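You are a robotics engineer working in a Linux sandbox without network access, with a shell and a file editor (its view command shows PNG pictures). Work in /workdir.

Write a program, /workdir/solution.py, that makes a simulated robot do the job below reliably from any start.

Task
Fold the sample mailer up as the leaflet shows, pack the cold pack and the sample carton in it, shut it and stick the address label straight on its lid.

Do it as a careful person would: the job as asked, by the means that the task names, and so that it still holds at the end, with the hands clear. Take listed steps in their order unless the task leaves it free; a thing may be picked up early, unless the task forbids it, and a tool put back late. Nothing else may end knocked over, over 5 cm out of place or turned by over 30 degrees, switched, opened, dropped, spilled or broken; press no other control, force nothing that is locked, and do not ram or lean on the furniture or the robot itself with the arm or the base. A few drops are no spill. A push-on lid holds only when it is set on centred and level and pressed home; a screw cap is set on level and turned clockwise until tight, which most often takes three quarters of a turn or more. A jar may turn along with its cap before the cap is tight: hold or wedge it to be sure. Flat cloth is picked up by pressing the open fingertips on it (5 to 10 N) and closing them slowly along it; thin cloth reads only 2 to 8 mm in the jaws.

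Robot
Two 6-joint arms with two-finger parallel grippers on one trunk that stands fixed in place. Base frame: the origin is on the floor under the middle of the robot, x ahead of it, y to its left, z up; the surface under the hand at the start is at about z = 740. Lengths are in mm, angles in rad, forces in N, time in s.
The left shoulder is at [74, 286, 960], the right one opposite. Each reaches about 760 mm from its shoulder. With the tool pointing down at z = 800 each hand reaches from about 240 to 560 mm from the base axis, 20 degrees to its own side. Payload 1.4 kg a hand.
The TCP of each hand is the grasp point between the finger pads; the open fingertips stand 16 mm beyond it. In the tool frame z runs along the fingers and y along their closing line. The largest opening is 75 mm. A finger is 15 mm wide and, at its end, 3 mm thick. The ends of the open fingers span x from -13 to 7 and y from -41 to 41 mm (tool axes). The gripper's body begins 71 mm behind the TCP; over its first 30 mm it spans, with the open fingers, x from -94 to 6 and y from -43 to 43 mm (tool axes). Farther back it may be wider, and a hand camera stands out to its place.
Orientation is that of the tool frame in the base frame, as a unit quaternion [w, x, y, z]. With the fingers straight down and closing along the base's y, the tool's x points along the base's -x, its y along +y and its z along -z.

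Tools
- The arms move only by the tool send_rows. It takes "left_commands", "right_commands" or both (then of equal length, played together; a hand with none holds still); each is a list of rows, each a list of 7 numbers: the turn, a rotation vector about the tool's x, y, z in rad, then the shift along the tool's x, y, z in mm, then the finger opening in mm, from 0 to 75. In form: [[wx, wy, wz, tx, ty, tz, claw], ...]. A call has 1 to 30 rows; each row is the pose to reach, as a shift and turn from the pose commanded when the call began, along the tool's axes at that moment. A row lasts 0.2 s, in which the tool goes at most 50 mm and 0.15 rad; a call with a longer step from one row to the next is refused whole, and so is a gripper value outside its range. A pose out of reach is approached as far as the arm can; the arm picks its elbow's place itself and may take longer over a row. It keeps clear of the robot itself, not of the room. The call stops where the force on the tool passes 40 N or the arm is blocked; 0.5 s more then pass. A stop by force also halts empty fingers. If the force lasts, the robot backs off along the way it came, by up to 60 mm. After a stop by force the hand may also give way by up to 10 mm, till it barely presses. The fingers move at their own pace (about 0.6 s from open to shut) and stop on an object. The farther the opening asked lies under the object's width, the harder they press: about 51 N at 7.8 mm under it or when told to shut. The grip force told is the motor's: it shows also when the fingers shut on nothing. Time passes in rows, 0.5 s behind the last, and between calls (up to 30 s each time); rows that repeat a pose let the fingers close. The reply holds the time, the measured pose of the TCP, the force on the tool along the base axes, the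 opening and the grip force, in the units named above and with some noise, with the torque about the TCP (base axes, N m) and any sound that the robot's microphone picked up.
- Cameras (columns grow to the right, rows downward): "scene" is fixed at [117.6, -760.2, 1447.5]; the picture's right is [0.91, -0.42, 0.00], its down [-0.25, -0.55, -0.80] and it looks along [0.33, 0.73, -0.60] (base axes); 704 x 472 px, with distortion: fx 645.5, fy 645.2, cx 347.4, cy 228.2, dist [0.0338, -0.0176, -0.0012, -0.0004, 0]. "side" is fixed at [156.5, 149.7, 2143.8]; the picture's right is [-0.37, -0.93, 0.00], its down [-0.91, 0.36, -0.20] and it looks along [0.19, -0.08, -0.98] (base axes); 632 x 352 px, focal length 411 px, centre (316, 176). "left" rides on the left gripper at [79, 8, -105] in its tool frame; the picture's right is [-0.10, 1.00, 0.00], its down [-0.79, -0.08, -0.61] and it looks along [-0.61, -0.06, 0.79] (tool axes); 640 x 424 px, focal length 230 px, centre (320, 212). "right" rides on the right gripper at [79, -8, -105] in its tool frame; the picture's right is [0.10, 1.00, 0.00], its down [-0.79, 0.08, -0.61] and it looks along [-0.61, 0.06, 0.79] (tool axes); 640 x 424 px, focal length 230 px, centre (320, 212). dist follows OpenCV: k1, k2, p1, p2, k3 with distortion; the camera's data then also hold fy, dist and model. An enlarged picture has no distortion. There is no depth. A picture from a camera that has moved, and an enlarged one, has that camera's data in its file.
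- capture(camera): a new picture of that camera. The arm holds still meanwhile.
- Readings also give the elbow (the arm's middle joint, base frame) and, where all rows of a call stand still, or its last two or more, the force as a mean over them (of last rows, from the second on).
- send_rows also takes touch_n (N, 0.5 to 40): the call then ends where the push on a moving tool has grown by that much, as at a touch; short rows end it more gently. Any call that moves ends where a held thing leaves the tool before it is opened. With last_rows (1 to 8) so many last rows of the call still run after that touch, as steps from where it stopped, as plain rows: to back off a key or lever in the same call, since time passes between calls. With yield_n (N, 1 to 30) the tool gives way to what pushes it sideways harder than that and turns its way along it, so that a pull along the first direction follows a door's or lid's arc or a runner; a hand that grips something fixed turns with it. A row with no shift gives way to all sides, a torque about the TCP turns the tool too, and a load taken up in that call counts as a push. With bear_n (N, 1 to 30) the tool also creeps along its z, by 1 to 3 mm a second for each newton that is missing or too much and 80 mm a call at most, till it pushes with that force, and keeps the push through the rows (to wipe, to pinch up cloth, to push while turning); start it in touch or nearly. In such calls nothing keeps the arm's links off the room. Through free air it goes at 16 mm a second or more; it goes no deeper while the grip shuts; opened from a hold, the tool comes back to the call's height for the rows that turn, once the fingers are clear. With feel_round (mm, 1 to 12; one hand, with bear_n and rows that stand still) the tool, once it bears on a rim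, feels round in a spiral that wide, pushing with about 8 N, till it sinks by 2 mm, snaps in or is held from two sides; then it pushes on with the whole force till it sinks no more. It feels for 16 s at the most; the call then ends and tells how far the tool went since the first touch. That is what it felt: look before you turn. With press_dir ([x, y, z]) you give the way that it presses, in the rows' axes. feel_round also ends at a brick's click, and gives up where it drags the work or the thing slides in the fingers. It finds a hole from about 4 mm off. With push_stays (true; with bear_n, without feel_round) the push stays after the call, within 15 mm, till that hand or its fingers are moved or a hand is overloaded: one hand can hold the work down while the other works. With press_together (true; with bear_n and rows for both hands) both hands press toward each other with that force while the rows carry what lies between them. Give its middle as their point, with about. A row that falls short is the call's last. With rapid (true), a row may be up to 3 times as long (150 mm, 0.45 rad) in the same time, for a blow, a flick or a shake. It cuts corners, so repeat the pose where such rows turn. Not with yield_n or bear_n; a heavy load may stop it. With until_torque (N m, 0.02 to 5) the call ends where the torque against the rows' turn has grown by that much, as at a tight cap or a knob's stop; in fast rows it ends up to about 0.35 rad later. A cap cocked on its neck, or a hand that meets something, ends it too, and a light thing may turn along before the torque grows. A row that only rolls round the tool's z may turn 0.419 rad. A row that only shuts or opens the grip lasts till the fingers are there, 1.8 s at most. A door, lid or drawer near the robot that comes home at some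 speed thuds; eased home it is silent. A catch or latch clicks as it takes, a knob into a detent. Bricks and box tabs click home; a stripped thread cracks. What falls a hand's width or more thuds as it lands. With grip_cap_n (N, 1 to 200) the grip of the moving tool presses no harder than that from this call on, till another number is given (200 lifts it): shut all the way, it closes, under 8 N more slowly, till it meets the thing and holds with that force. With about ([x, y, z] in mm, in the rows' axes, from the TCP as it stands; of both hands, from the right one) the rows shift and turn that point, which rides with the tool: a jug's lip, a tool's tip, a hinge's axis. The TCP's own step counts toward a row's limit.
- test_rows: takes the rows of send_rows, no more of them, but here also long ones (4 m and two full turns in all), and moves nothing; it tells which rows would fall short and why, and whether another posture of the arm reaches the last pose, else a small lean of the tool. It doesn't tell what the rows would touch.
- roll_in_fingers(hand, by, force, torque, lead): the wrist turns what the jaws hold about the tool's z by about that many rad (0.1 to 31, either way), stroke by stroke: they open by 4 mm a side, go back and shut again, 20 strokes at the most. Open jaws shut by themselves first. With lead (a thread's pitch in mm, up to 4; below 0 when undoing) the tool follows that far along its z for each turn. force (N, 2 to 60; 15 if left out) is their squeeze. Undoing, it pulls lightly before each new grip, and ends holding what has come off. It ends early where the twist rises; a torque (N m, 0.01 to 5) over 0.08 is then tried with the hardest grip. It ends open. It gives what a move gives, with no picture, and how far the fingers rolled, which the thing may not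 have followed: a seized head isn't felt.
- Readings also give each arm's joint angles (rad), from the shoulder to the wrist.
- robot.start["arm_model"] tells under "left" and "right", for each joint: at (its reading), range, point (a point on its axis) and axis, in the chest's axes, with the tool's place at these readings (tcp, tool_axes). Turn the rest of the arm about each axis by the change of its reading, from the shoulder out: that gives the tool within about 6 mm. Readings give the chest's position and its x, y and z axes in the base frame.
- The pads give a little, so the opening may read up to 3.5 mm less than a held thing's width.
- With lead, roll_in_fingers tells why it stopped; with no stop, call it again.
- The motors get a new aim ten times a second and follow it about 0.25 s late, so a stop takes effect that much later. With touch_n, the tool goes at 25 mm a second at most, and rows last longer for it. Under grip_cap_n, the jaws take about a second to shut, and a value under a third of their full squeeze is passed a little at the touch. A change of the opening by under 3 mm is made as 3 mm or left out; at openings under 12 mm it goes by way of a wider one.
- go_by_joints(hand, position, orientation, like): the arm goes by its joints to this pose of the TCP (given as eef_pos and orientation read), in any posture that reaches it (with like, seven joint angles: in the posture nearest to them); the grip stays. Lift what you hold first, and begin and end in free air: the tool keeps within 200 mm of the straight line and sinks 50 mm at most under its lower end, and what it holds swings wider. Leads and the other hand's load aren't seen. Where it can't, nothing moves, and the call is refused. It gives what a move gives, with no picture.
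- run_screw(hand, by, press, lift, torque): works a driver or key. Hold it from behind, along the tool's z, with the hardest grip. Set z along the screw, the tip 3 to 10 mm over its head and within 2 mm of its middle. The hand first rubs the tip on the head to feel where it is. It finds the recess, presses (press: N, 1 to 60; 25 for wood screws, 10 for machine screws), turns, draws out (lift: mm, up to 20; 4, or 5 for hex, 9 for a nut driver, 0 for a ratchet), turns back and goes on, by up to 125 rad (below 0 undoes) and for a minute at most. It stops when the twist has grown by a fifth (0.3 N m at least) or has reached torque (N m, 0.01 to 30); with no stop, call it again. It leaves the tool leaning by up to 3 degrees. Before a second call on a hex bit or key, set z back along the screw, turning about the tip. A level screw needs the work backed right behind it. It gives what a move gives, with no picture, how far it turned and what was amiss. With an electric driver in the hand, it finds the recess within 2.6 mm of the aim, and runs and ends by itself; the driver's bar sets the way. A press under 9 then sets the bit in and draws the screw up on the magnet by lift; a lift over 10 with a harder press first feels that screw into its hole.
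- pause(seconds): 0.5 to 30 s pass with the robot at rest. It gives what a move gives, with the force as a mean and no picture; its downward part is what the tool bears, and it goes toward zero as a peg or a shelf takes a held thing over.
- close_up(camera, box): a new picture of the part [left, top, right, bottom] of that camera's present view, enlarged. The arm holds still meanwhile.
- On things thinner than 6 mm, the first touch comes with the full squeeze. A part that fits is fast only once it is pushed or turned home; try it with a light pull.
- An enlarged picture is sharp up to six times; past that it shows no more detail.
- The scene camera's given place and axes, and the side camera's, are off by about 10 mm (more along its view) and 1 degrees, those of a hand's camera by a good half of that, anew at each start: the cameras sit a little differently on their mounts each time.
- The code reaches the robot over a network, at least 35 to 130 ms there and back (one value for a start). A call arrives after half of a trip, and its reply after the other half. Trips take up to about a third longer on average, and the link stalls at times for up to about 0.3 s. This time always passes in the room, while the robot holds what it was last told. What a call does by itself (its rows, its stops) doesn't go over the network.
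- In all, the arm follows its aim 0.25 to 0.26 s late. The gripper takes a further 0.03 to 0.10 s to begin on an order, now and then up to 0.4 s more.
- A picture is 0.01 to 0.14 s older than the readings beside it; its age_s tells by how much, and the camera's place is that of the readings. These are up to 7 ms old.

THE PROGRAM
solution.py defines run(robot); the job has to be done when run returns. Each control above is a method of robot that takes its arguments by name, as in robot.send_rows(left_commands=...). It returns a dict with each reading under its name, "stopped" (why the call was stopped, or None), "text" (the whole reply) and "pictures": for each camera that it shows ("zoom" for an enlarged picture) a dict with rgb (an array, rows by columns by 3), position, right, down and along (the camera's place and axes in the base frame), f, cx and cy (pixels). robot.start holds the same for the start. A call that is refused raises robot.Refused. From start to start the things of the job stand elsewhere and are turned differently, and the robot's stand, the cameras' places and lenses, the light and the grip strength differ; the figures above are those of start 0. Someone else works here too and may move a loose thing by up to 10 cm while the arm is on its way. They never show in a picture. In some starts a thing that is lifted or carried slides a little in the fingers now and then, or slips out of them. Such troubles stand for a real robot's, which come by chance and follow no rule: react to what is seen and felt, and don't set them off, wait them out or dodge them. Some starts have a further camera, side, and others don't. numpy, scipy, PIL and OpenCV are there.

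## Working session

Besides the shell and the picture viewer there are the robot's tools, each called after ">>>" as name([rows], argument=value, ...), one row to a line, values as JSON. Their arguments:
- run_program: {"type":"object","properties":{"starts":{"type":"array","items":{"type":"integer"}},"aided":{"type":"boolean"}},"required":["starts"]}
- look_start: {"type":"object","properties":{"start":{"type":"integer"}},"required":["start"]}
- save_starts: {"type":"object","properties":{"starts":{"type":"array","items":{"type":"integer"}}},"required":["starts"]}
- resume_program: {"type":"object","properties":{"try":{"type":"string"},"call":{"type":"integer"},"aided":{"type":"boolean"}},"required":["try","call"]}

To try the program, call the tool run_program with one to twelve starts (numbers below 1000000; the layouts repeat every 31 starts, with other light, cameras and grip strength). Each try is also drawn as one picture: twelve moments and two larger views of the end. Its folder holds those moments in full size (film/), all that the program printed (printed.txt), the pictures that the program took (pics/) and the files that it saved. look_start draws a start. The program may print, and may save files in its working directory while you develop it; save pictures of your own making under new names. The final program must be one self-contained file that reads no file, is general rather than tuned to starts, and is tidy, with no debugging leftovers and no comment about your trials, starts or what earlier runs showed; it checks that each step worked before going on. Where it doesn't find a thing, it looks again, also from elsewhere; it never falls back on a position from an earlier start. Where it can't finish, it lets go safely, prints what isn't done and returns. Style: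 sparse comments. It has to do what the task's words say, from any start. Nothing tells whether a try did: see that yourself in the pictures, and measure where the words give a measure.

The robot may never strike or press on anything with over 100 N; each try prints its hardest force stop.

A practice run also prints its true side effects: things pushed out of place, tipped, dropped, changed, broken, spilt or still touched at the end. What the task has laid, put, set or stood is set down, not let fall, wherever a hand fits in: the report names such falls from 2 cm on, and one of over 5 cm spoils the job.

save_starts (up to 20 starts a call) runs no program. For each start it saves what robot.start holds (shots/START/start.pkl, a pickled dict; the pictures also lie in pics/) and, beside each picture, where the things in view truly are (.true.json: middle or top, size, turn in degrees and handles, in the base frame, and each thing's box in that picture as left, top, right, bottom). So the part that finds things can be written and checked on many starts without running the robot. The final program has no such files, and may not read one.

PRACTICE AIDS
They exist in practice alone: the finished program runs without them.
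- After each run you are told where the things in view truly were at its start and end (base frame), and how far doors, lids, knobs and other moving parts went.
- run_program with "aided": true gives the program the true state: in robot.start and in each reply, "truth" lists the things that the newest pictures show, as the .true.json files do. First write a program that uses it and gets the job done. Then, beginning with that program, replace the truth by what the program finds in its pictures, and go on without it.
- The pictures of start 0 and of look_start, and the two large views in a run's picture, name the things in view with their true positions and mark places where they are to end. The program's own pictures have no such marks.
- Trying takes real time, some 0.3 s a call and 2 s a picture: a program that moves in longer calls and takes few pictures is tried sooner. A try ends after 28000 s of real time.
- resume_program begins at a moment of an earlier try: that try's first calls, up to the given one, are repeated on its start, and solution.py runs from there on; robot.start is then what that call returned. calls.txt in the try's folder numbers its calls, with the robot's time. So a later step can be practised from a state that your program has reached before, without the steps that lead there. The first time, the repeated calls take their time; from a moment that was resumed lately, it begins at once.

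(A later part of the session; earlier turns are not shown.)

```bash
cd /workdir && cat src/e_box.py src/g_bench.py dev/harness.py dev/common.py
```

```text
# ---------------------------------------------------------------- the mailer

def mirrored(points, s):
    return np.array([(s * x, y) for x, y in points], float)


def whole(half):
    return np.array(half + [(-x, y) for x, y in half[::-1]], float)


EAR = [(85, 62), (136, 62), (140.4, 65.8), (140.4, 103.5), (115.1, 117.4), (85, 119.4)]
WING = [(76.7, 123.5), (86, 125.3), (94, 128.7), (104, 135.7), (114.2, 146.2), (123.8, 159.3), (131.8, 172.4),
        (131.8, 210.2), (76.7, 230)]
INNER = [(158.1, -56), (220.1, -52.8), (220.1, 52.8), (158.1, 56)]

# Each panel: its parent, a point of its crease, the way from the crease into it, its outline. All as they lie flat.
PANELS = {
    "floor": (None, (0, 0), (1, 0), rectangle(-88.2, 88.2, -59, 59)),
    "front": ("floor", (0, -59), (0, -1), whole([(86.3, -59), (86.3, -121.3)] + HALF[4:0:-1])),
    "back": ("floor", (0, 59), (0, 1), rectangle(-86.3, 86.3, 59, 122.2)),
    "lid": ("back", (0, 122.2), (0, 1), rectangle(-78, 78, 122.2, 236.8)),
    "tuck": ("lid", (0, 236.8), (0, 1), whole([(73, 236.8)] + HALF[-5:])),
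}
for hand_name, sign in (("left", -1), ("right", 1)):
    PANELS.update({
        hand_name + " front ear": ("front", (85 * sign, 0), (sign, 0), mirrored(EAR, sign) * (1, -1)),
        hand_name + " back ear": ("back", (85 * sign, 0), (sign, 0), mirrored(EAR, sign)),
        hand_name + " outer": ("floor", (88.2 * sign, 0), (sign, 0), mirrored(rectangle(88.2, 151.4, -60.3, 60.3), sign)),
        hand_name + " top": (hand_name + " outer", (151.4 * sign, 0), (sign, 0), mirrored(rectangle(151.4, 158.1, -56, 56), sign)),
        hand_name + " inner": (hand_name + " top", (158.1 * sign, 0), (sign, 0), mirrored(INNER, sign)),
        hand_name + " wing": ("lid", (76.7 * sign, 0), (sign, 0), mirrored(WING, sign)),
    })


def frame(panel, angles):
    """Where a panel's flat coordinates go, in the mailer's frame, with the creases at these angles."""
    parent, (x, y), (dx, dy), _ = PANELS[panel]
    if parent is None:
        return np.eye(4)
    R, P = rot(np.radians(angles.get(panel, 0)) * vec(dy, -dx, 0)), vec(x, y, CARD / 2)
    return frame(parent, angles) @ pose(R, P - R @ P)


def spot(panel, angles, x, y, z=CARD / 2):
    return tf(frame(panel, angles), (x, y, z))


def tool(point, heading=90.0, tilt=0.0, roll=0.0, lean=0.0):
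    """A tip pose in the mailer's frame, for the left hand.

    The fingers tilt so that they point toward heading, and lean to its left. With no roll the jaws close across that
    heading and the camera is underneath; roll turns the hand counterclockwise as seen from above.
    """
    return pose(rz(heading) @ ry(-tilt) @ rx(lean) @ rz(roll) @ DOWN, point)


def for_hand(hand, T):
    """The left hand's pose, or its mirror image for the right hand."""
    return T if hand == "left" else np.diag([-1.0, 1, 1, 1]) @ T @ np.diag([1.0, -1, 1, 1])


def hull(gap):
    """Points on the hand, in the tip frame."""
    points = [(x, s * (gap / 2 + thick), -d) for d in range(0, 88, 8) for s in (-1, 1) for thick in (0, 3 + 0.2 * d)
              for x in np.linspace(7, -13 - 0.75 * max(0, d - 25), 2 + d // 25)]
    points += [(x, y, z) for x in np.linspace(-94, 6, 5) for y in np.linspace(-52, 52, 5) for z in (-87, -117)]
    points += [(35 * np.cos(a) - 44, 35 * np.sin(a), z) for a in np.arange(8) * np.pi / 4 for z in range(-130, -231, -25)]
    points += [(x, 0, -125) for x in (20, 40)] + [(79 + x, y, z - 121) for x in (-16, 16) for y in (-20, 20) for z in (-16, 12)]
    return np.array(points, float)


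# ---------------------------------------------------------------- working on the mailer

UP = vec(0, 0, 1)
# N mm a degree that the creases take while they spring.
STIFF = {"front": 5.5, "back": 5.5, "lid": 4.7, "tuck": 4.4, "ear": 1.7, "outer": 3.5, "top": 3.5, "inner": 3.5, "wing": 3.2}
FINGER = np.array([(x, s * (3 + 0.2 * d), -d) for d in range(0, 50, 2) for s in (-1, 1) for x in (7, 0, -8 - 0.2 * d)], float)


def other(hand):
    return HANDS[hand == "left"]


def raised(T, height):
    return shift(0, 0, height) @ T


def backed(T, distance):
    return T @ shift(0, 0, -distance)


def against(panel, angles, x, y, *attitude):
    """The pose in which the shut fingers touch the panel's outer face at this place."""
    T = tool(spot(panel, angles, x, y, 0), *attitude)
    F = frame(panel, angles)
    points, outline = tf(inv(F) @ T, FINGER), PANELS[panel][3].astype(np.float32)
    depth = max([z for x, y, z in points if cv2.pointPolygonTest(outline, (x, y), False) >= 0], default=0)
    return shift(*(-depth * F[:3, 2])) @ T


class Bench:
    """Moves given in the mailer's frame for the left hand; the right hand makes their mirror image."""

    def __init__(self, rig, M):
        self.rig, self.M, self.angles = rig, M, {}

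    def moment(self, panel, angle):
        return STIFF[panel.split()[-1]] * max(0, min(angle - self.angles.get(panel, 0), 0.443 * angle + 5))

    def bent(self, panel, angle):
        """Notes the set that a crease keeps after being bent this far."""
        self.angles[panel] = max(self.angles.get(panel, 0), 0.557 * (angle - 9))

    def axes(self, hand):
        return self.M[:3, :3] * (SIDE[hand], 1, 1)

    def do(self, free=False, brace=None, options=None, **paths):
        return self.rig.follow(free, brace, options=options or {}, **{hand: [
            (None if T is None else self.M @ for_hand(hand, T), step, self.axes(hand) @ force, claw, hold)
            for T, step, force, claw, hold in legs] for hand, legs in paths.items()})

    def tip(self, hand):
        return for_hand(hand, inv(self.M) @ self.rig.tip(hand))

    def goal(self, hand):
        return for_hand(hand, inv(self.M) @ self.rig.arms[hand].goal)

    def press(self, T, force=20):
        """Legs that set the shut fingers down at T and bear on it."""
        return [to(raised(T, 12), 20, claw=0), to(T, 4), to(force=-force / 2 * UP), to(force=-force * UP, hold=1)]

    def ease(self, hand):
        """Legs that take the push off."""
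        return [to(force=self.axes(hand).T @ self.rig.arms[hand].force * 0.4), to()]

    def sweep(self, hand, stages, extra=(0, 0, 0), step=5, braced=True):
        """Follows stages of (pose, panel axes, push in those axes), adding what the push falls short."""
        for stage in stages:
            self.do(brace=other(hand) if braced else None, **{hand: [to(T, step, R @ np.add(push, extra)) for T, R, push in stage]})
            _, R, push = stage[-1]
            short = R.T @ self.axes(hand).T @ self.rig.arms[hand].shortfall()
            trace(self, hand, R, np.add(push, extra))
            extra = np.clip(extra + 0.8 * short, (-2, -2, -0.6 * push[2]), (2, 2, 2 + 0.6 * push[2]))
        return extra

# ---- development harness
import pickle,base64,zlib,time,sys
np.set_printoptions(precision=1,suppress=True,linewidth=200)
class Counted:
    def __init__(s,robot,n=0): s._r=robot;s.n=n;s.start=robot.start;s.Refused=robot.Refused;s.truth={};s.log=[];s.last=None
    def __getattr__(s,k):
        def f(**a):
            s.n+=1;r=getattr(s._r,k)(**a)
            if r.get('pictures'):
                s.last={t['name'].replace('sample mailer ',''):t for t in r.get('truth') or []};s.truth.update(s.last)
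            x=[l for l in r['text'].split('\n') if not l.startswith(('left_','right_','chest','t:','left joints','right joints','stopped','stops so far')) and 'f, cx and cy' not in l and l]
            if x and k in('send_rows','pause','go_by_joints'): print('  [%d]'%s.n,x)
            return r
        return f
class Pk(pickle.Pickler):
    def persistent_id(s,o):
        if isinstance(o,Counted): return 'robot'
        if isinstance(o,type) and o.__name__ in globals() and globals()[o.__name__] is o: return 'cls:'+o.__name__
def checkpoint(name,robot,state):
    with open(f'ck_{name}.pkl','wb') as f: Pk(f).dump((robot.n,state))
    print('CK',name,robot.n,'%.0fs'%(time.time()-T0))
def restore(robot):
    import io
    R=Counted(robot)
    class U(pickle.Unpickler):
        def persistent_load(s,p): return R if p=='robot' else globals()[p[4:]]
    R.n,state=U(io.BytesIO(zlib.decompress(base64.b64decode(STATE)))).load()
    return R,state
T0=time.time()
SHORT={'front wall':'FW','back wall':'BW','left front ear':'LFE','right front ear':'RFE','left back ear':'LBE','right back ear':'RBE','left outer wall':'LO','left wall top':'LT','left inner wall':'LI','right outer wall':'RO','right wall top':'RT','right inner wall':'RI','lid':'LID','left lid wing':'LW','right lid wing':'RW','tuck flap':'TK'}
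def tell(robot,tag=''):
    t=robot.last or {};m=t.get('sample mailer')
    print(tag,(m['centre'],m['yaw'],m['tilt']) if m else '',' '.join(f"{v}={t[k]['now']:.0f}" for k,v in SHORT.items() if k in t))
VIEWS=[]
def keep(view,tag):
    cv2.imwrite(f'v{len(VIEWS):02d}_{tag}.jpg',view.rgb[:,:,::-1],[1,95]);VIEWS.append(tag)
def peek(rig,X,tag,size=170,cam='scene'):
    v=rig.fixed[cam];u=v.project(X);r=size*v.focal[0]/np.linalg.norm(v.pose[:3,3]-X);h,w=v.rgb.shape[:2]
    z=rig.look(cam,[int(max(0,u[0]-r*w/h)),int(max(0,u[1]-r)),int(min(w,u[0]+r*w/h)),int(min(h,u[1]+r))]);keep(z,tag);tell(rig.robot,tag);return z
def where(rig,M,h,tag=''):
    a=rig.arms[h];print(' ',tag,h,'goal',tf(inv(M),a.goal[:3,3]),'is',tf(inv(M),a.true()[:3,3]),'F',M[:3,:3].T@rig.reply[h+'_wrist_force'],'gap',a.gap)
def tipcam(rig,h,tag,r=40):
    c=View.pixels(type('V',(),dict(focal=vec(230.1,230.1),centre=vec(320,212),dist=None))(),tf(inv(rig.arms[h].mount),(0,0,0)))
    z=rig.look(h,[int(c[0]-1.5*r),int(c[1]-r),int(c[0]+1.5*r),int(c[1]+r)]);keep(z,tag);tell(rig.robot,tag);return z
def ang(rig,*names):
    inv_={v:k for k,v in SHORT.items()};t=truth_now(rig,need=[inv_[n] for n in names])
    return ' '.join(f"{n}={t[inv_[n]]['now']:.0f}" if inv_[n] in t else n+'=?' for n in names)
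def trueM(robot):
    m=robot.truth['sample mailer'];return flat(*m['centre'][:2],m['yaw'])
NAMES=[]
def trace(b,h,R,F):
    g,t=b.goal(h),b.tip(h)
    print('  at',g[:3,3].round(),'lag',(R.T@(g-t)[:3,3]).round(),'F',F,ang(b.rig,*NAMES) if NAMES else '')
def pk(b,tag,P=(0,0,50),size=150,cam='scene'): return peek(b.rig,tf(b.M,P),tag,size,cam)
def wh(b,h,tag=''): print(' ',tag,h,'goal',b.goal(h)[:3,3],'is',b.tip(h)[:3,3],'F',b.axes(h).T@b.rig.reply[h+'_wrist_force'],'gap',b.rig.arms[h].gap)
def clear(b,angles,skip=(),tag=''):
    if not globals().get('DRY'): return
    out=[]
    for h in HANDS:
        H=hull(b.rig.arms[h].claw);P=tf(inv(b.M)@b.rig.arms[h].goal,H[H[:,2]<-28]);ds={}
        for p in PANELS:
            if p in skip: continue
            Q=tf(inv(frame(p,angles)),P);poly=PANELS[p][3].astype(np.float32)
            ds[p]=np.hypot([max(0,-cv2.pointPolygonTest(poly,(x,y),True)) for x,y,_ in Q],Q[:,2]-CARD/2).min()
        out+=[h[0]+': '+' '.join(f'{p}={ds[p]:.0f}' for p in sorted(ds,key=ds.get)[:2])]
    sys.stdout.write(f'clear {tag} {out}\n')
LONG={'front wall':'front','back wall':'back','lid':'lid','tuck flap':'tuck'}
for _h in HANDS: LONG.update({_h+' front ear':_h+' front ear',_h+' back ear':_h+' back ear',_h+' outer wall':_h+' outer',_h+' wall top':_h+' top',_h+' inner wall':_h+' inner',_h+' lid wing':_h+' wing'})
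def truth_now(rig,need=('sample mailer','back wall')):
    t={}
    for c in ('side','scene'):
        if c in rig.fixed: rig.look(c);t.update(rig.robot.last)
        if all(n in t for n in need): return t
    for n in need:
        if n not in t and n in rig.robot.truth or n in('back wall','lid') and n not in t:
            m=rig.robot.truth.get(n) or rig.robot.truth['sample mailer'];v=rig.fixed['scene'];u=v.project(vec(*m['centre'])+(0 if n in rig.robot.truth else vec(70,0,40)))
            rig.look('scene',[int(u[0]-15),int(u[1]-10),int(u[0]+15),int(u[1]+10)]);t.update(rig.robot.last)
    return t
def true_state(t):
    A={LONG[k]:v['now'] for k,v in t.items() if k in LONG};m=t['sample mailer'];M=flat(*m['centre'][:2],m['yaw'])
    P=[vec(0,0,0)];Q=[vec(*m['centre'])]
    for k,v in t.items():
        p=LONG.get(k,'')
        if p.endswith('outer'): P.append(vec(PANELS[p][1][0],0,0));Q.append(v['pivot'])
        if p in('front','back'): P.append(vec(0,PANELS[p][1][1],0));Q.append(v['pivot'])
        if p.endswith('inner') and p.replace('inner','outer') in A and p.replace('inner','top') in A: P.append(spot(p,A,PANELS[p][1][0],0));Q.append(v['pivot'])
    P,Q=np.array(P,float),np.array(Q,float)
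    x=least_squares(lambda x:np.r_[(tf(flat(*x),P)-Q)[:,:2].ravel(),wrap(x[2]-m['yaw'])],[*m['centre'][:2],m['yaw']]).x
    return flat(*x),A
def anchor(b):
    if globals().get('DRY'): b.off=np.eye(4);return
    b.off=b.M@inv(true_state(truth_now(b.rig))[0]);print('offset',b.off[:2,3],yaw_of(b.off))
def relocate(b,tag=''):
    if globals().get('DRY'): return
    M,A=true_state(truth_now(b.rig));old=b.M;b.M=b.off@M;b.angles.update(A);D=inv(old)@b.M
    print('reloc',tag,D[:2,3],'%.1f'%yaw_of(D),' '.join(f'{SHORT[k]}={A[v]:.0f}' for k,v in LONG.items() if v in A and abs(A[v])>1.5))
def about(point,R): return shift(*point)@pose(R)@shift(*-vec(*point))
def hinged(y,k): return about((0,y,0),rx(k))
def hold(b,hand,H,force):
    g=b.goal(hand)
    if g[2,3]<30: b.do(**{hand:b.ease(hand)+[to(raised(g,25),12)]})
    b.do(free=True,**{hand:[to(raised(H,45),0,claw=0)]});b.do(**{hand:b.press(H,force)})
def lift_ear(b,hand,wall,end=36):
    ear='left %s ear'%wall;y=84*(1 if wall=='back' else -1)
    P=lambda k,out=0,up=0:raised(tool(spot(ear,{ear:k},-140.4-out,y,0),0,8,90),up)
    F=lambda k:6*frame(ear,{ear:k})[:3,0];D=-2.5*UP
    b.do(free=True,**{hand:[to(P(0,16,90),0,claw=0),to(P(0,16,15),20),to(P(0,16,-1),5),to(force=D)]})
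    b.do(brace=other(hand),**{hand:[to(P(0,2,-1),4,D+(2.5,0,0)),to(force=D+(4.5,0,0)),to(force=F(0)+D/2,hold=1),to(force=F(0))]+[to(P(k,2),3,F(k)) for k in np.linspace(9,end,4)]})
    wh(b,hand,'walk '+ang(b.rig,*NAMES))
    b.do(brace=other(hand),**{hand:[to(P(end,8),8),to(P(end,22),10),to(P(end/2,28),20)]});print('  rest',ang(b.rig,*NAMES))
def lever_back(b):
    ear='left back ear';G=lambda k:frame(ear,{ear:32,'back':k})@tool((-99,92,CARD/2),-5,90,90)
    Rk=lambda k:frame('back',{'back':k})[:3,:3]
    hold(b,'right',tool((-50,-28,CARD),18,52,-60),20)
    W=lambda k:(G(k),Rk(k),(0,0,0.8*b.moment('back',k)/34))
    b.sweep('left',[[W(15),W(30)],[W(44)]],step=3)
    b.bent('back',44);k=b.angles['back']
    b.do(brace='right',left=[to(G(k),4),to(claw=24,hold=2),to(backed(G(k),50),10)]);relocate(b,'lever')
def sweep_back(b,end=158,first=True):
    rig=b.rig;A=lambda k:{'back':k};Rk=lambda k:frame('back',A(k))[:3,:3]
    def W(k,t=None):
        py=np.interp(k,(55,114),(122,118));e=np.interp(k,(114,158),(25,37))
        t=np.interp(k,(45,80,124,140,158),(0,.3,.35,.3,.15)) if t is None else t
        f=(b.moment('back',k)+35*np.cos(np.radians(k))+56*max(0,k-135))/(py-59)
        return (against('back' if py<122 else 'lid',A(k),-55,py,5,90-e,90),Rk(k),(0,-t*f,f))
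    back=lambda *ks:[to(T,10,R@F) for T,R,F in[W(k,.2) for k in ks]]
    if first:
        S=lambda px,z:tool((px,122,z),5,63,90)
        b.do(free=True,left=[to(S(-175,30),20,claw=0),to(S(-150,4),10),to(S(-115,4),8)])
        b.do(left=[to(S(-85,4),6,(1,0,.3)),to(S(-60,7),5,(1.5,0,1))]);wh(b,'left',ang(rig,*NAMES))
        e=b.sweep('left',[[W(35)],[W(45),W(55)],[W(68),W(80)],[W(92),W(104)],[W(114),W(124)],[W(129)]]);wh(b,'right')
        b.bent('back',129)
        b.do(brace='right',left=back(115,100,85,72)+[to(W(55)[0],8)]);relocate(b,'first')
        checkpoint('first',rig.robot,(rig,b))
    hold(b,'right',tool((-146,-20,CARD),0,42,90),26)
    e=b.sweep('left',[[W(70),W(85)],[W(100),W(112)],[W(124),W(134)],[W(143),W(150)],[W(end-4)],[W(end)],[W(end)]],(0,0,0));wh(b,'right');clear(b,{'back':end,'front':35});pk(b,'flat')
    b.bent('back',end)
    b.do(brace='right',left=back(146,134,120,106,92)+[to(W(65)[0],10),to(shift(-120,0,0)@W(65)[0],20),to(shift(-140,0,80)@W(65)[0],30,hold=2)])
    b.do(right=b.ease('right')+[to(raised(b.goal('right'),80),20)])
def take_front(b,hand):
    k=b.angles['front'];P=tool((-52,-59,26),0,36,0);Q=lambda k:hinged(-59,90-k)@P
    A=pose(Q(68)[:3,:3],spot('front',{'front':k},-52,-59-29,CARD));A=A@shift(0,18*np.sign(-A[1,1]),0)
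    b.do(free=True,**{hand:[to(backed(A,80),0,claw=38),to(backed(A,40),15),to(A,8)]})
    b.do(**{hand:[to(Q(68),4,(0,0,-4),claw=0,hold=4),to(Q(91),4,(0,0,-6),hold=2)]});relocate(b,'up')
def centre(b,hand,goal):
    rig=b.rig;T=for_hand(hand,inv(b.M)@goal@inv(b.M)@pose(rig.arms[hand].goal[:3,:3],rig.tip(hand)[:3,3]))
    b.do(**{hand:[to(force=(0,0,-1)),to(T,6,(0,0,-1)),to(force=(0,0,-12),hold=1)]});b.M=goal;relocate(b,'centred');wh(b,hand)
def fold_ear(b,hand,wall,end=168):
    ear='left %s ear'%wall;s=1 if wall=='back' else -1
    walls={w:b.angles[w] for w in('front','back')}
    def W(k):
        A={**walls,ear:k};att=(np.interp(k,(0,90,165),(0,30,45)),55,75) if s>0 else (np.interp(k,(0,90,165),(-10,15,6)),45,85)
        y=np.interp(k,(90,140),(72,66)) if s>0 else -76
        return against(ear,A,-127,y,*att),frame(ear,A)[:3,:3],(0.2*b.moment('ear',k)/42,0,b.moment('ear',k)/42)
    T=W(-22+min(0,b.angles.get(ear,0)))[0]
    b.do(free=True,**{hand:[to(raised(backed(T,60),30),0,claw=0),to(backed(T,40),20),to(T,10)]})
    b.sweep(hand,[[W(0),W(20),W(40)],[W(60),W(80),W(100)],[W(120),W(140)],[W(155),W(end)]],step=8);pk(b,wall+'ear',(-60,0,40),110);clear(b,{**walls,ear:end},skip=(ear,))
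    b.do(brace=other(hand),**{hand:[to(W(k)[0],12,W(k)[1]@W(k)[2]*f) for k,f in((145,.4),(120,.2),(95,0),(70,0))]+[to(raised(backed(W(70)[0],50),30),20)]})
def tip_side(b,hand,end=45):
    """the holder presses the far side wall against the table"""
    G=b.goal(hand);R=lambda k:about((88.2,0,0),ry(k))@G
    b.do(**{hand:[to(force=(0,0,-4))]+[to(R(k),12,(0,0,-3)) for k in(end/2,end)]+[to(force=(0,0,-3),hold=1),to(R(end/2),12,(0,0,-3)),to(G,12,(0,0,-3)),to(force=(0,0,-12),hold=1)]})
def roll_in(b,hand,y=-12,lean=16):
    def W(t1,t2,tilt,gap,s=25,pull=0.0):
        A={'left outer':t1,'left top':t2/2,'left inner':t2/2};F=frame('left inner',A)
        T=against('left inner',A,-158.1-s,y,0,tilt,90,lean) if t1+t2<190 else tool(spot('left inner',A,-158.1-s,y,0),0,tilt,90,lean)
        d=T[:3,1]*np.sign(T[0,1]);f=max(b.moment('top',t2/2)/(s+3),b.moment('outer',t1)/(s+3+63*max(0,np.cos(np.radians(t2))))*(t2<30))
        return shift(*(-gap/2*d))@T,F[:3,:3],(-pull*f,0,f)
    k=b.angles['left outer'];T=tool((-205,y,8),0,45,90,lean)
    b.do(free=True,**{hand:[to(shift(-50,0,50)@T,0,claw=0),to(shift(-25,0,0)@T,12),to(T,8)]})
    b.sweep(hand,[[W(35,6,45,0,40),W(50,14,45,0,30)],[W(65,24,44,0),W(80,40,40,0)]],step=8)
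    T,R,F=W(80,40,40,44);b.do(**{hand:[to(between(b.goal(hand),T,(i+1)/4),8,R@F,claw=11*(i+1)) for i in range(4)]})
    b.sweep(hand,[[W(88,62,34,44,pull=.2),W(90,90,26,44,pull=.3)],[W(90,110,20,44,28,pull=.2),W(90,128,14,44,32)]],step=7)
    checkpoint('down',b.rig.robot,(b.rig,b))
    E=tool((-84.8,y,26),0,0,90,lean)
    b.do(options={'grip_cap_n':10},**{hand:[to(between(b.goal(hand),E,.5),3,(0,0,-3),claw=26),to(E,3,(0,0,-4),claw=0,hold=8)]});wh(b,hand,ang(b.rig,*NAMES))
    b.do(**{hand:[to(force=(0,0,-10),hold=4)]});wh(b,hand,ang(b.rig,*NAMES))
    b.do(options={'grip_cap_n':25},**{hand:[to(force=(0,0,-14),hold=6)]});wh(b,hand,ang(b.rig,*NAMES))
    b.do(options={'grip_cap_n':200},**{hand:[to(force=(0,0,-6)),to(),to(claw=30,hold=2),to(backed(E,70),15)]});pk(b,'done',(-80,0,50),110)
def right_back(b,hand):
    W=lambda k:against('back',{'back':k},-62,112,0,58,90)
    k=b.angles['back']
    b.do(free=True,**{hand:[to(shift(-120,-100,80)@W(k-15),0,claw=0),to(shift(-110,0,10)@W(k-15),25),to(W(k-15),10)]})
    b.do(brace=other(hand),**{hand:[to(W(80),5,(0,-1,0)),to(W(94),5,(0,-4,0),hold=2)]});wh(b,hand,ang(b.rig,'BW'))
    b.do(brace=other(hand),**{hand:[to(W(86),3),to(W(66),6),to(shift(-110,0,10)@W(66),15),to(shift(-150,-80,80)@W(66),25)]})
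```

```bash
cd /workdir && cat src/c_vis.py src/d_cal.py src/f_room.py
```

```text
# ---------------------------------------------------------------- pictures

class View:
    """A picture with its camera; a hand's camera stands where the arm's calibration puts it."""

    def __init__(self, picture, name, arm=None):
        self.name, self.rgb = name, picture["rgb"]
        self.focal = vec(picture["f"], picture.get("fy", picture["f"]))
        self.centre = vec(picture["cx"], picture["cy"]) - 0.5
        self.dist = picture.get("dist")
        U, _, V = np.linalg.svd(np.stack([picture[k] for k in ("right", "down", "along")], 1))
        self.pose = pose(U @ V, picture["position"])
        if arm:
            self.q = inverse(name, self.pose @ inv(camera_mount(name)))
            self.sense, self.gap = arm.sense.copy(), arm.gap
            self.tip = arm.true(self.q)
            self.pose = self.tip @ arm.mount

    def pixels(self, X):
        """Pixels of points given in the camera's frame."""
        p = X[..., :2] / np.maximum(X[..., 2:], 1e-3)
        if self.dist is not None:
            k1, k2, p1, p2, k3 = self.dist
            x, y = p[..., 0], p[..., 1]
            r = np.minimum(x * x + y * y, 1.5)
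            g = 1 + r * (k1 + r * (k2 + r * k3))
            p = np.stack([x * g + 2 * p1 * x * y + p2 * (r + 2 * x * x), y * g + p1 * (r + 2 * y * y) + 2 * p2 * x * y], -1)
        return p * self.focal + self.centre

    def project(self, X):
        return self.pixels(tf(inv(self.pose), X))

    def inside(self, uv, border=0):
        h, w = self.rgb.shape[:2]
        return (uv[..., 0] > border) & (uv[..., 0] < w - 1 - border) & (uv[..., 1] > border) & (uv[..., 1] < h - 1 - border)

    def card(self):
        r, g, b = np.moveaxis(cv2.GaussianBlur(self.rgb.astype(np.float32), (0, 0), 0.8), -1, 0)
        return ((r - b > 0.3 * r) & (r > 30) & (g > b) & (r > g)).astype(np.float32)


def sample(image, uv):
    m = np.clip(uv, -1e4, 1e4).reshape(len(uv), -1, 2).astype(np.float32)
    return cv2.remap(image, m[..., 0], m[..., 1], cv2.INTER_LINEAR).reshape(uv.shape[:-1] + image.shape[2:])


def rectangle(x0, x1, y0, y1):
    return np.array([(x0, y0), (x0, y1), (x1, y1), (x1, y0)], float)


# The mailer's frame: origin under the middle of its floor, x to the right, y toward the lid.
HALF = [(0, -110.4), (4.2, -111.2), (7.8, -113.5), (10.2, -117.1), (11, -121.3), (86.3, -121.3), (86.3, -119.4),
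        (115.1, -117.4), (140.4, -103.5), (140.4, -65.8), (138, -62), (141, -60.3), (152.8, -60.3), (152.8, -56),
        (220.1, -52.8), (220.1, -43), (222, -41), (222, -20), (220.1, -18.5), (220.1, 18.5), (222, 20), (222, 41),
        (220.1, 43), (220.1, 52.8), (152.8, 56), (152.8, 60.3), (141, 60.3), (138, 62), (140.4, 65.8),
        (140.4, 103.5), (115.1, 117.4), (86.3, 119.4), (86.3, 121.8), (82, 123.5), (86, 125.3), (94, 128.7),
        (104, 135.7), (114.2, 146.2), (123.8, 159.3), (131.8, 172.4), (131.8, 210.2), (78.4, 229.6), (78.3, 235.6),
        (73, 236.3), (73.1, 269), (71.5, 278.3), (66.8, 285.5), (59.3, 290.8), (51, 292.6)]
OUTLINE = np.array(HALF + [(-x, y) for x, y in HALF[:0:-1]])
SLOTS = [rectangle(x, x + 4.8, y, y + 24.7) for x in (79.7, -84.5) for y in (18.5, -43.2)]


def edge_points(polygons, step=4.0, shortest=6.0):
    """Points along the polygons' sides, each with its side's direction."""
    points, directions = [], []
    for polygon in polygons:
        for a, b in zip(polygon, np.roll(polygon, -1, 0)):
            length = np.linalg.norm(b - a)
            if length >= shortest:
                n = max(1, int((length - 3) / step))
                for s in (np.arange(n) + 0.5) / n:
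                    points.append(a + (b - a) * (1.5 + s * (length - 3)) / length)
                    directions.append((b - a) / length)
    return np.array(points), np.array(directions)


def table_grid(x0, x1, y0, y1, cell, z):
    x, y = np.meshgrid(np.arange(x0, x1, cell), np.arange(y0, y1, cell))
    return np.stack([x, y, np.full(x.shape, z)], -1)


def search_blank(views, near=None):
    """The flat blank's rough pose from the card's colour, and the share of it that was seen."""
    cell, half = 5.0, 64
    grid = table_grid(-150, 1100, -650, 750, cell, TABLE + CARD)
    seen = np.max([sample(v.card(), v.project(grid)) for v in views], 0)
    best = (-1, None)
    for yaw in range(0, 360, 3) if near is None else yaw_of(near) + np.arange(-30, 31, 3):
        shape = np.zeros((2 * half + 1,) * 2, np.float32)
        cv2.fillPoly(shape, [np.round(OUTLINE @ rz(yaw)[:2, :2].T / cell + half).astype(np.int32)], 1)
        rim = cv2.dilate(shape, np.ones((9, 9), np.uint8)) - shape
        scores = cv2.matchTemplate(seen, (shape - rim) / shape.sum(), cv2.TM_CCORR)
        if near is not None:
            scores -= np.linalg.norm(grid[half:-half, half:-half, :2] - near[:2, 3], axis=-1) > 130
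        _, score, _, (i, j) = cv2.minMaxLoc(scores)
        if score > best[0]:
            best = (score, flat(*grid[j + half, i + half, :2], yaw))
    return best[1], best[0]


def fit_blank(view, M, reaches=(30, 20, 12, 8, 5, 3, 3)):
    """Fits the flat blank's edges: its pose in the camera's frame, the fit's weight matrix, the edges matched."""
    P, D = edge_points([OUTLINE] + SLOTS)
    P, N, D = np.c_[P, np.full(len(P), CARD)], np.c_[D[:, 1], -D[:, 0], 0 * D[:, 0]], np.c_[D, 0 * D[:, 0]]
    rgb = view.rgb.astype(np.float32)
    red, tint = cv2.GaussianBlur(rgb[..., 0], (0, 0), 0.7), cv2.GaussianBlur(rgb[..., 0] - rgb[..., 2], (0, 0), 1)
    CM, rows = inv(view.pose) @ M, np.arange(len(P))
    for reach in reaches:
        u = view.pixels(tf(CM, P))
        n = (view.pixels(tf(CM, P + D)) - u) @ [[0, -1], [1, 0]]
        n *= (np.sign(np.sum(n * (view.pixels(tf(CM, P + N)) - u), 1)) / (np.linalg.norm(n, axis=1) + 1e-9))[:, None]
        s = np.arange(-reach - 3, reach + 3.01, 0.5)
        a, c = (sample(image, u[:, None] + n[:, None] * s[:, None]) for image in (red, tint))
        drop = (a[:, 4:-8] - a[:, 8:-4]) * (c[:, :-12] > 0.22 * a[:, :-12])
        s = s[6:-6]
        k = np.argmax(drop * (1 - 0.3 * abs(s) / reach), 1)
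        ok = view.inside(u, 4) & (drop[rows, k] > np.maximum(10, 0.2 * a[rows, k])) & (k > 0) & (k < len(s) - 1)
        if ok.sum() < 30:
            return CM, None, 0
        k = np.clip(k, 1, len(s) - 2)
        before, peak, after = drop[rows, k - 1], drop[rows, k], drop[rows, k + 1]
        found = u + n * (s[k] + 0.25 * np.clip((before - after) / np.minimum(before - 2 * peak + after, -1e-3), -2, 2))[:, None]
        for _ in range(5):
            def misses(v):
                return np.sum((view.pixels(tf(CM @ twist(v), P[ok])) - found[ok]) * n[ok], 1)
            r = misses(np.zeros(6))
            J = np.stack([(misses(e * 1e-4) - r) / 1e-4 for e in np.eye(6)], 1)
            w = 1 / (1 + (6 * r / reach) ** 2) ** 2
            A = J.T @ (J * w[:, None])
            CM = CM @ twist(-np.linalg.solve(A + np.diag([100] * 3 + [1e-3] * 3) * reach, J.T @ (w * r)))
    return CM, A, int(np.sum(abs(r) < 0.8))


def find_blank(view, near):
    """The flat blank in a hand's picture: its pose in the camera's frame and that fit's weights, else None."""
    fits = [fit_blank(view, search_blank([view], near)[0]), fit_blank(view, near, (12, 8, 5, 3, 3))]
    CM, A, matched = max(fits, key=lambda fit: fit[2])
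    return (CM, A) if matched >= 110 else None


def levelled(T):
    middle = tf(T, (0, 40, 0))
    return flat(*middle[:2], yaw_of(T)) @ shift(0, -40, 0)


def finger_ends(gap):
    return np.array([(5.5, s * (gap / 2 + 1.6), -0.8) for s in (-1, 1)])


def find_finger_ends(view, mount):
    """The pixels of the two open fingers' ends where they stand out against card, else None."""
    found, card = [], view.card()
    for u, v in np.round(view.pixels(tf(inv(mount), finger_ends(view.gap)))).astype(int):
        window = np.s_[v - 24:v + 24, u - 22:u + 22]
        red = cv2.resize(view.rgb[window][..., 0], None, fx=6, fy=6, interpolation=cv2.INTER_CUBIC)
        bright = np.median(red[np.kron(card[window], np.ones((6, 6))) > 0]) if card[window].mean() > 0.55 else 0
        _, labels, stats, _ = cv2.connectedComponentsWithStats((red < (bright + np.percentile(red, 3)) / 2).astype(np.uint8))
        reaching = [k for k in range(1, len(stats)) if stats[k, 1] + stats[k, 3] == len(red) and stats[k, 3] > 40]
        if len(reaching) != 1 or stats[reaching[0], 1] < 18:
            return None
        top = stats[reaching[0], 1]
        if not 6 < np.sum(labels[top + 9] == reaching[0]) < 32:
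            return None
        column = np.nonzero(labels[top + 6] == reaching[0])[0].mean()
        found.append(((column + 0.5) / 6 - 0.5 + u - 22, top / 6 - 0.5 + v - 24))
    return np.array(found)


# ---------------------------------------------------------------- calibration

def aimed(point, yaw=0.0, pitch=0.0, lean=0.0):
    """A tip pose: fingers down, leant outward by pitch and leftward by lean, then turned by yaw."""
    return pose(rz(yaw) @ ry(-pitch) @ rx(lean) @ DOWN, point)


def park(hand):
    return aimed((230, 470 * SIDE[hand], 940), 35 * SIDE[hand])


class Survey:
    """Calibrates both arms and their cameras on the flat blank, wherever it has lain."""

    def __init__(self, rig):
        self.rig, self.places, self.sights = rig, [], []
        self.unknowns = {hand: np.zeros(18) for hand in HANDS}

    def moved(self, M):
        self.places.append(vec(M[0, 3], M[1, 3], yaw_of(M)))

    def blank(self):
        return flat(*self.places[-1])

    def add(self, view):
        found = find_blank(view, self.blank())
        if found is None:
            return False
        CM, A = found
        spread = 0.3 * np.linalg.inv(A) + np.diag([0.0012 ** 2] * 3 + [0.4 ** 2] * 3)
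        ends = find_finger_ends(view, self.rig.arms[view.name].mount) if view.gap > 15 else None
        view.rgb = None
        self.sights.append((view, len(self.places) - 1, CM, np.linalg.cholesky(np.linalg.inv(spread)).T, ends))
        return True

    def apply(self, x):
        for k, hand in enumerate(HANDS):
            arm, u = self.rig.arms[hand], x[18 * k:18 * k + 18]
            self.unknowns[hand] = u
            arm.offsets, arm.mount = u[:6], camera_mount(hand) @ twist(u[6:12])
            arm.base = shift(*shoulder(hand)) @ twist(u[12:]) @ shift(*-shoulder(hand))
        self.places = list(x[36:].reshape(-1, 3))

    def solve(self):
        scale = np.tile([0.012, 0.012, 0.012, 0.025, 0.025, 0.025] + [0.008] * 3 + [4] * 3 + [0.005] * 3 + [4] * 3, 2)
        bent = [FLEX * gravity(v.name, v.q) - LASH * v.sense for v, *_ in self.sights]

        def misses(x):
            self.apply(x)
            out = [x[:36] / scale]
            for (view, place, CM, weight, ends), give in zip(self.sights, bent):
                arm = self.rig.arms[view.name]
                camera = arm.base @ forward(view.name, view.q + arm.offsets + give) @ arm.mount
                E = inv(camera @ CM) @ flat(*self.places[place])
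                out.append(weight @ np.r_[cv2.Rodrigues(E[:3, :3])[0].ravel(), E[:3, 3]])
                if ends is not None:
                    out.append((view.pixels(tf(inv(arm.mount), finger_ends(view.gap))) - ends).ravel() / 0.6)
            return np.concatenate(out)

        x = np.concatenate([self.unknowns[hand] for hand in HANDS] + self.places)
        fit = least_squares(misses, x, loss="soft_l1", f_scale=2, x_scale=np.r_[scale, np.ones(len(x) - 36)], max_nfev=15)
        self.apply(fit.x)
        for arm in self.rig.arms.values():
            arm.goal = arm.true(arm.aim)
        return np.sqrt(np.mean(fit.fun[36:] ** 2))

    def tour(self, hand, count):
        """Takes pictures of the blank from postures that differ as much as they can."""
        rig, rng = self.rig, np.random.default_rng(len(self.sights))
        centre = tf(self.blank(), (0, 50, 0))
        poses = []
        for _ in range(1500):
            point = centre + vec(rng.uniform(-170, 70), rng.uniform(-150, 150), rng.uniform(70, 130))
            T = aimed(point, rng.uniform(-90, 90) - 35 * SIDE[hand], rng.uniform(-15, 50), rng.uniform(-35, 35))
            C = T @ camera_mount(hand)
            gaze = unit(C[:3, 2] - 0.25 * C[:3, 1])
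            hit = C[:3, 3] + gaze * (TABLE - C[2, 3]) / gaze[2]
            corners = tf(T, [(-94, -60, -87), (-94, 60, -87), (95, 0, -125), (0, 0, 0)])
            if (gaze[2] < -0.65 and np.linalg.norm(hit - centre) < 90 and corners[:3, 2].min() > 850
                    and 190 < corners[:, 0].min() and corners[:, 0].max() < 580 and margin(hand, T) > 0.2
                    and corners[:, 1].min() > -170):
                poses.append(T)
        seen = [view.q for view, *_ in self.sights if view.name == hand] or [rig.arms[hand].q]
        for _ in range(count):
            poses.sort(key=lambda T: -min(np.linalg.norm(inverse(hand, T) - q) for q in seen))
            T = next((T for T in poses if min(margin(hand, P) for P in line(rig.arms[hand].goal, T, 40)) > 0.05), None)
            if T is None:
                break
            rig.follow(free=True, **{hand: [to(T, 40, claw=60, hold=2)]})
            seen.append(rig.arms[hand].q)
            self.add(rig.look(hand))



# ---------------------------------------------------------------- the room

class Block:
    """An upright box on the table: its pose, its half sizes, its height."""

    def __init__(self, place, half, height):
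        self.place, self.half, self.height = place, vec(*half), height

    def beside(self, P):
        """Level distances of points from it, negative inside."""
        d = abs((P[..., :2] - self.place[:2, 3]) @ self.place[:2, :2]) - self.half
        return np.linalg.norm(np.maximum(d, 0), axis=-1) + np.minimum(d.max(-1), 0)

    def distance(self, P):
        level, above = self.beside(P), P[..., 2] - TABLE - self.height
        return np.where(above > 0, np.hypot(np.maximum(level, 0), above), np.maximum(level, above))


class Room:
    """What the hands and the blank have to keep clear of."""

    def __init__(self):
        self.blocks = {}
        self.edge = vec(0, 0)

    def inland(self, P):
        return P[..., 0] - np.polyval(self.edge, P[..., 1])

    def clearance(self, T, gap=0, but=()):
        P = tf(T, hull(gap))
        beam = np.hypot(np.maximum(P[:, 0] - 165, 0), np.maximum(abs(P[:, 2] - 835) - 25, 0)).min() - 8
        return min([beam] + [block.distance(P).min() for name, block in self.blocks.items() if name not in but])

    def ease(self, hand, poses, gap=0, but=()):
        """At least 1 where the joints and the hand have ample room in all these poses, under 0 where they have none."""
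        joints = min(margin(hand, T) for T in poses)
        return (joints - 0.05) / 0.3 if joints < 0.05 else min((joints - 0.05) / 0.3, min(self.clearance(T, gap, but) for T in poses) / 25)


# ---------------------------------------------------------------- pushing the flat blank

CENTRE, SPREAD = vec(0, 58), 150.0
# Seats for a fingertip in the outline: the place, the open side, how far off it a push may point.
SEATS = [((0, -117), -90, 55), ((0, 298), 90, 10)] + [
    ((s * x, y), 90 + s * (side - 90), cone) for s in (-1, 1) for (x, y), side, cone in (
        ((147, -66), -45, 55), ((147, 66), 45, 55), ((103, 126), 20, 80), ((80, 238), 35, 45), ((200, -60), -90, 10),
        ((200, 60), 90, 10), ((226, 0), 0, 10), ((79, 262), 0, 10), ((138, 192), 0, 10), ((70, -127), -90, 10))]
RIM = edge_points([OUTLINE], 22, 4)[0]


def carried(states, points):
    """Points of the blank for states (x, y, yaw in rad)."""
    c, s = np.cos(states[..., 2:]), np.sin(states[..., 2:])
    return np.stack([states[..., :1] + c * points[..., 0] - s * points[..., 1],
                     states[..., 1:2] + s * points[..., 0] + c * points[..., 1]], -1)


def strokes():
    """Every push: its seat, the seat's open side, and the blank's path in its own frame."""
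    seats, sides, paths = [], [], []
    for point, side, cone in SEATS:
        for off in np.linspace(-cone, cone, 3 + 2 * int(cone / 20)):
            f, r = rz(side + 180 + off)[:2, 0], np.subtract(point, CENTRE)
            w = (r[0] * f[1] - r[1] * f[0]) / SPREAD ** 2 + 1e-7
            pole = CENTRE + vec(-f[1], f[0]) / w
            speed = abs(w) * np.linalg.norm(point - pole)
            for length in (10, 20, 35, 60, 100, 160, 240)[:7 if cone > 10 else 5]:
                a = np.linspace(0, 1, 7) * length * w / speed
                turned = carried(np.c_[0 * a, 0 * a, a], pole[None])[:, 0]
                seats.append(point), sides.append(rz(side)[:2, 0]), paths.append(np.c_[pole - turned, a])
    return np.array(seats, float), np.array(sides), np.array(paths)


def plan_strokes(room, M, goal, depth=5, width=30):
    """First strokes of the best ways found to push the blank from M to goal, the best one first."""
    seats, sides, paths = strokes()
    target = vec(*tf(goal, (*CENTRE, 0))[:2], np.radians(yaw_of(goal)))

    def crowding(states):
        rim = carried(states, RIM)
        total = np.maximum(0, 55 - room.inland(carried(states, CENTRE[None])[..., 0, :])) / 10
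        for block in room.blocks.values():
            total = total + np.maximum(0, 14 - block.beside(rim).min(-1)) / (10 if block.height > 40 else 25)
        return total

    def remainder(states):
        away = np.linalg.norm(carried(states, CENTRE[None])[..., 0, :] - target[:2], axis=-1)
        off = np.hypot(away, 150 * wrap(states[..., 2] - target[2], 2 * np.pi))
        return off / 60 + 1.5 * np.clip((off - 6) / 10, 0, 1)

    states, spent, first = vec(*M[:2, 3], np.radians(yaw_of(M)))[None], np.zeros(1), None
    best = np.full(len(paths), np.inf)
    for _ in range(depth):
        ways = np.concatenate([carried(states[:, None], paths[None, ..., :2]), (states[:, None, None, 2] + paths[..., 2])[..., None]], -1)
        tips = np.concatenate([carried(ways[:, :, 0], (seats + 24 * sides)[None, :, None]),
                               carried(ways[:, :, ::2], seats[None, :, None, None])[..., 0, :]], 2)
        reach = np.min([np.maximum(abs(np.linalg.norm(tips - shoulder(h)[:2], axis=-1) - 380).max(-1), 110) for h in HANDS], 0)
        fit = (reach < 190) & (room.inland(tips).min(-1) > 14) & (tips[..., 0].min(-1) > 228)
        for block in room.blocks.values():
            fit &= block.beside(tips).min(-1) > (50 if block.height > 40 else 24)
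        node, stroke = np.nonzero(fit)
        ends = ways[node, stroke, -1]
        cost = spent[node] + 0.6 + (reach[node, stroke] - 110) / 200
        kept = np.argsort(cost + remainder(ends))[:25 * width]
        node, stroke, ends, cost = node[kept], stroke[kept], ends[kept], cost[kept]
        cost += np.maximum(0, crowding(ways[node, stroke, 2::2]).max(-1) - 0.9 * crowding(states)[node])
        origin = stroke if first is None else first[node]
        np.minimum.at(best, origin, cost + remainder(ends))
        order = np.argsort(cost + remainder(ends))
        cells = np.round(ends[order] / (25, 25, 0.15))
        kept = order[np.sort(np.unique(cells, axis=0, return_index=True)[1])[:width]]
        states, spent, first = ends[kept], cost[kept], origin[kept]
    return [(seats[k], sides[k], paths[k]) for k in np.argsort(best)[:12] if np.isfinite(best[k])]


def reaching(hand, point, roll):
    """A tip pose at a point near the table, leaning outward as far as its distance asks."""
    d = point[:2] - shoulder(hand)[:2]
    return tool(point, np.degrees(np.arctan2(d[1], d[0])), np.clip((np.linalg.norm(d) - 370) / 5, 0, 42), roll)


def stroke_poses(room, M, seat, side, path):
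    """The hand that suits a stroke best and its poses: above, down, seated, along. None if neither can."""
    points = [(*(seat + 24 * side), 70), (*(seat + 24 * side), -1)] + [(*p, -1) for p in carried(path, seat[None])[:, 0]]
    options = []
    for hand in HANDS:
        for roll in range(-90, 91, 30):
            poses = [reaching(hand, p, roll) @ shift(3 * abs(roll) / 90, 0, 0) for p in tf(M, points)]
            if inverse(hand, poses[1]) is not None:
                options.append((min(room.ease(hand, poses), 1) - abs(roll) / 900 - np.linalg.norm(poses[4][:3, 3] - shoulder(hand)) / 2000, hand, poses))
    return max((o for o in options if o[0] > -0.15), key=lambda o: o[0], default=(0, None, None))[1:]


def overlook(room, hand, point, height=130):
    """A pose from which the hand's camera sees the point well."""
    d = point[:2] - shoulder(hand)[:2]
    options = []
    for pitch in range(0, 46, 9):
        for turn in (0, -25, 25, -50, 50):
            T = tool((0, 0, 0), np.degrees(np.arctan2(d[1], d[0])) + turn, pitch)
            C = T @ camera_mount(hand)
            gaze = C[:3, 2] - 0.25 * C[:3, 1]
            T[:3, 3] = point + vec(0, 0, height) - (C[:3, 3] - gaze * (height + C[2, 3]) / gaze[2]) * (1, 1, 0)
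            options.append((min(room.ease(hand, [T], 60), 1) - pitch / 150 - abs(turn) / 200, T))
    return max(options, key=lambda o: o[0])[1]
```

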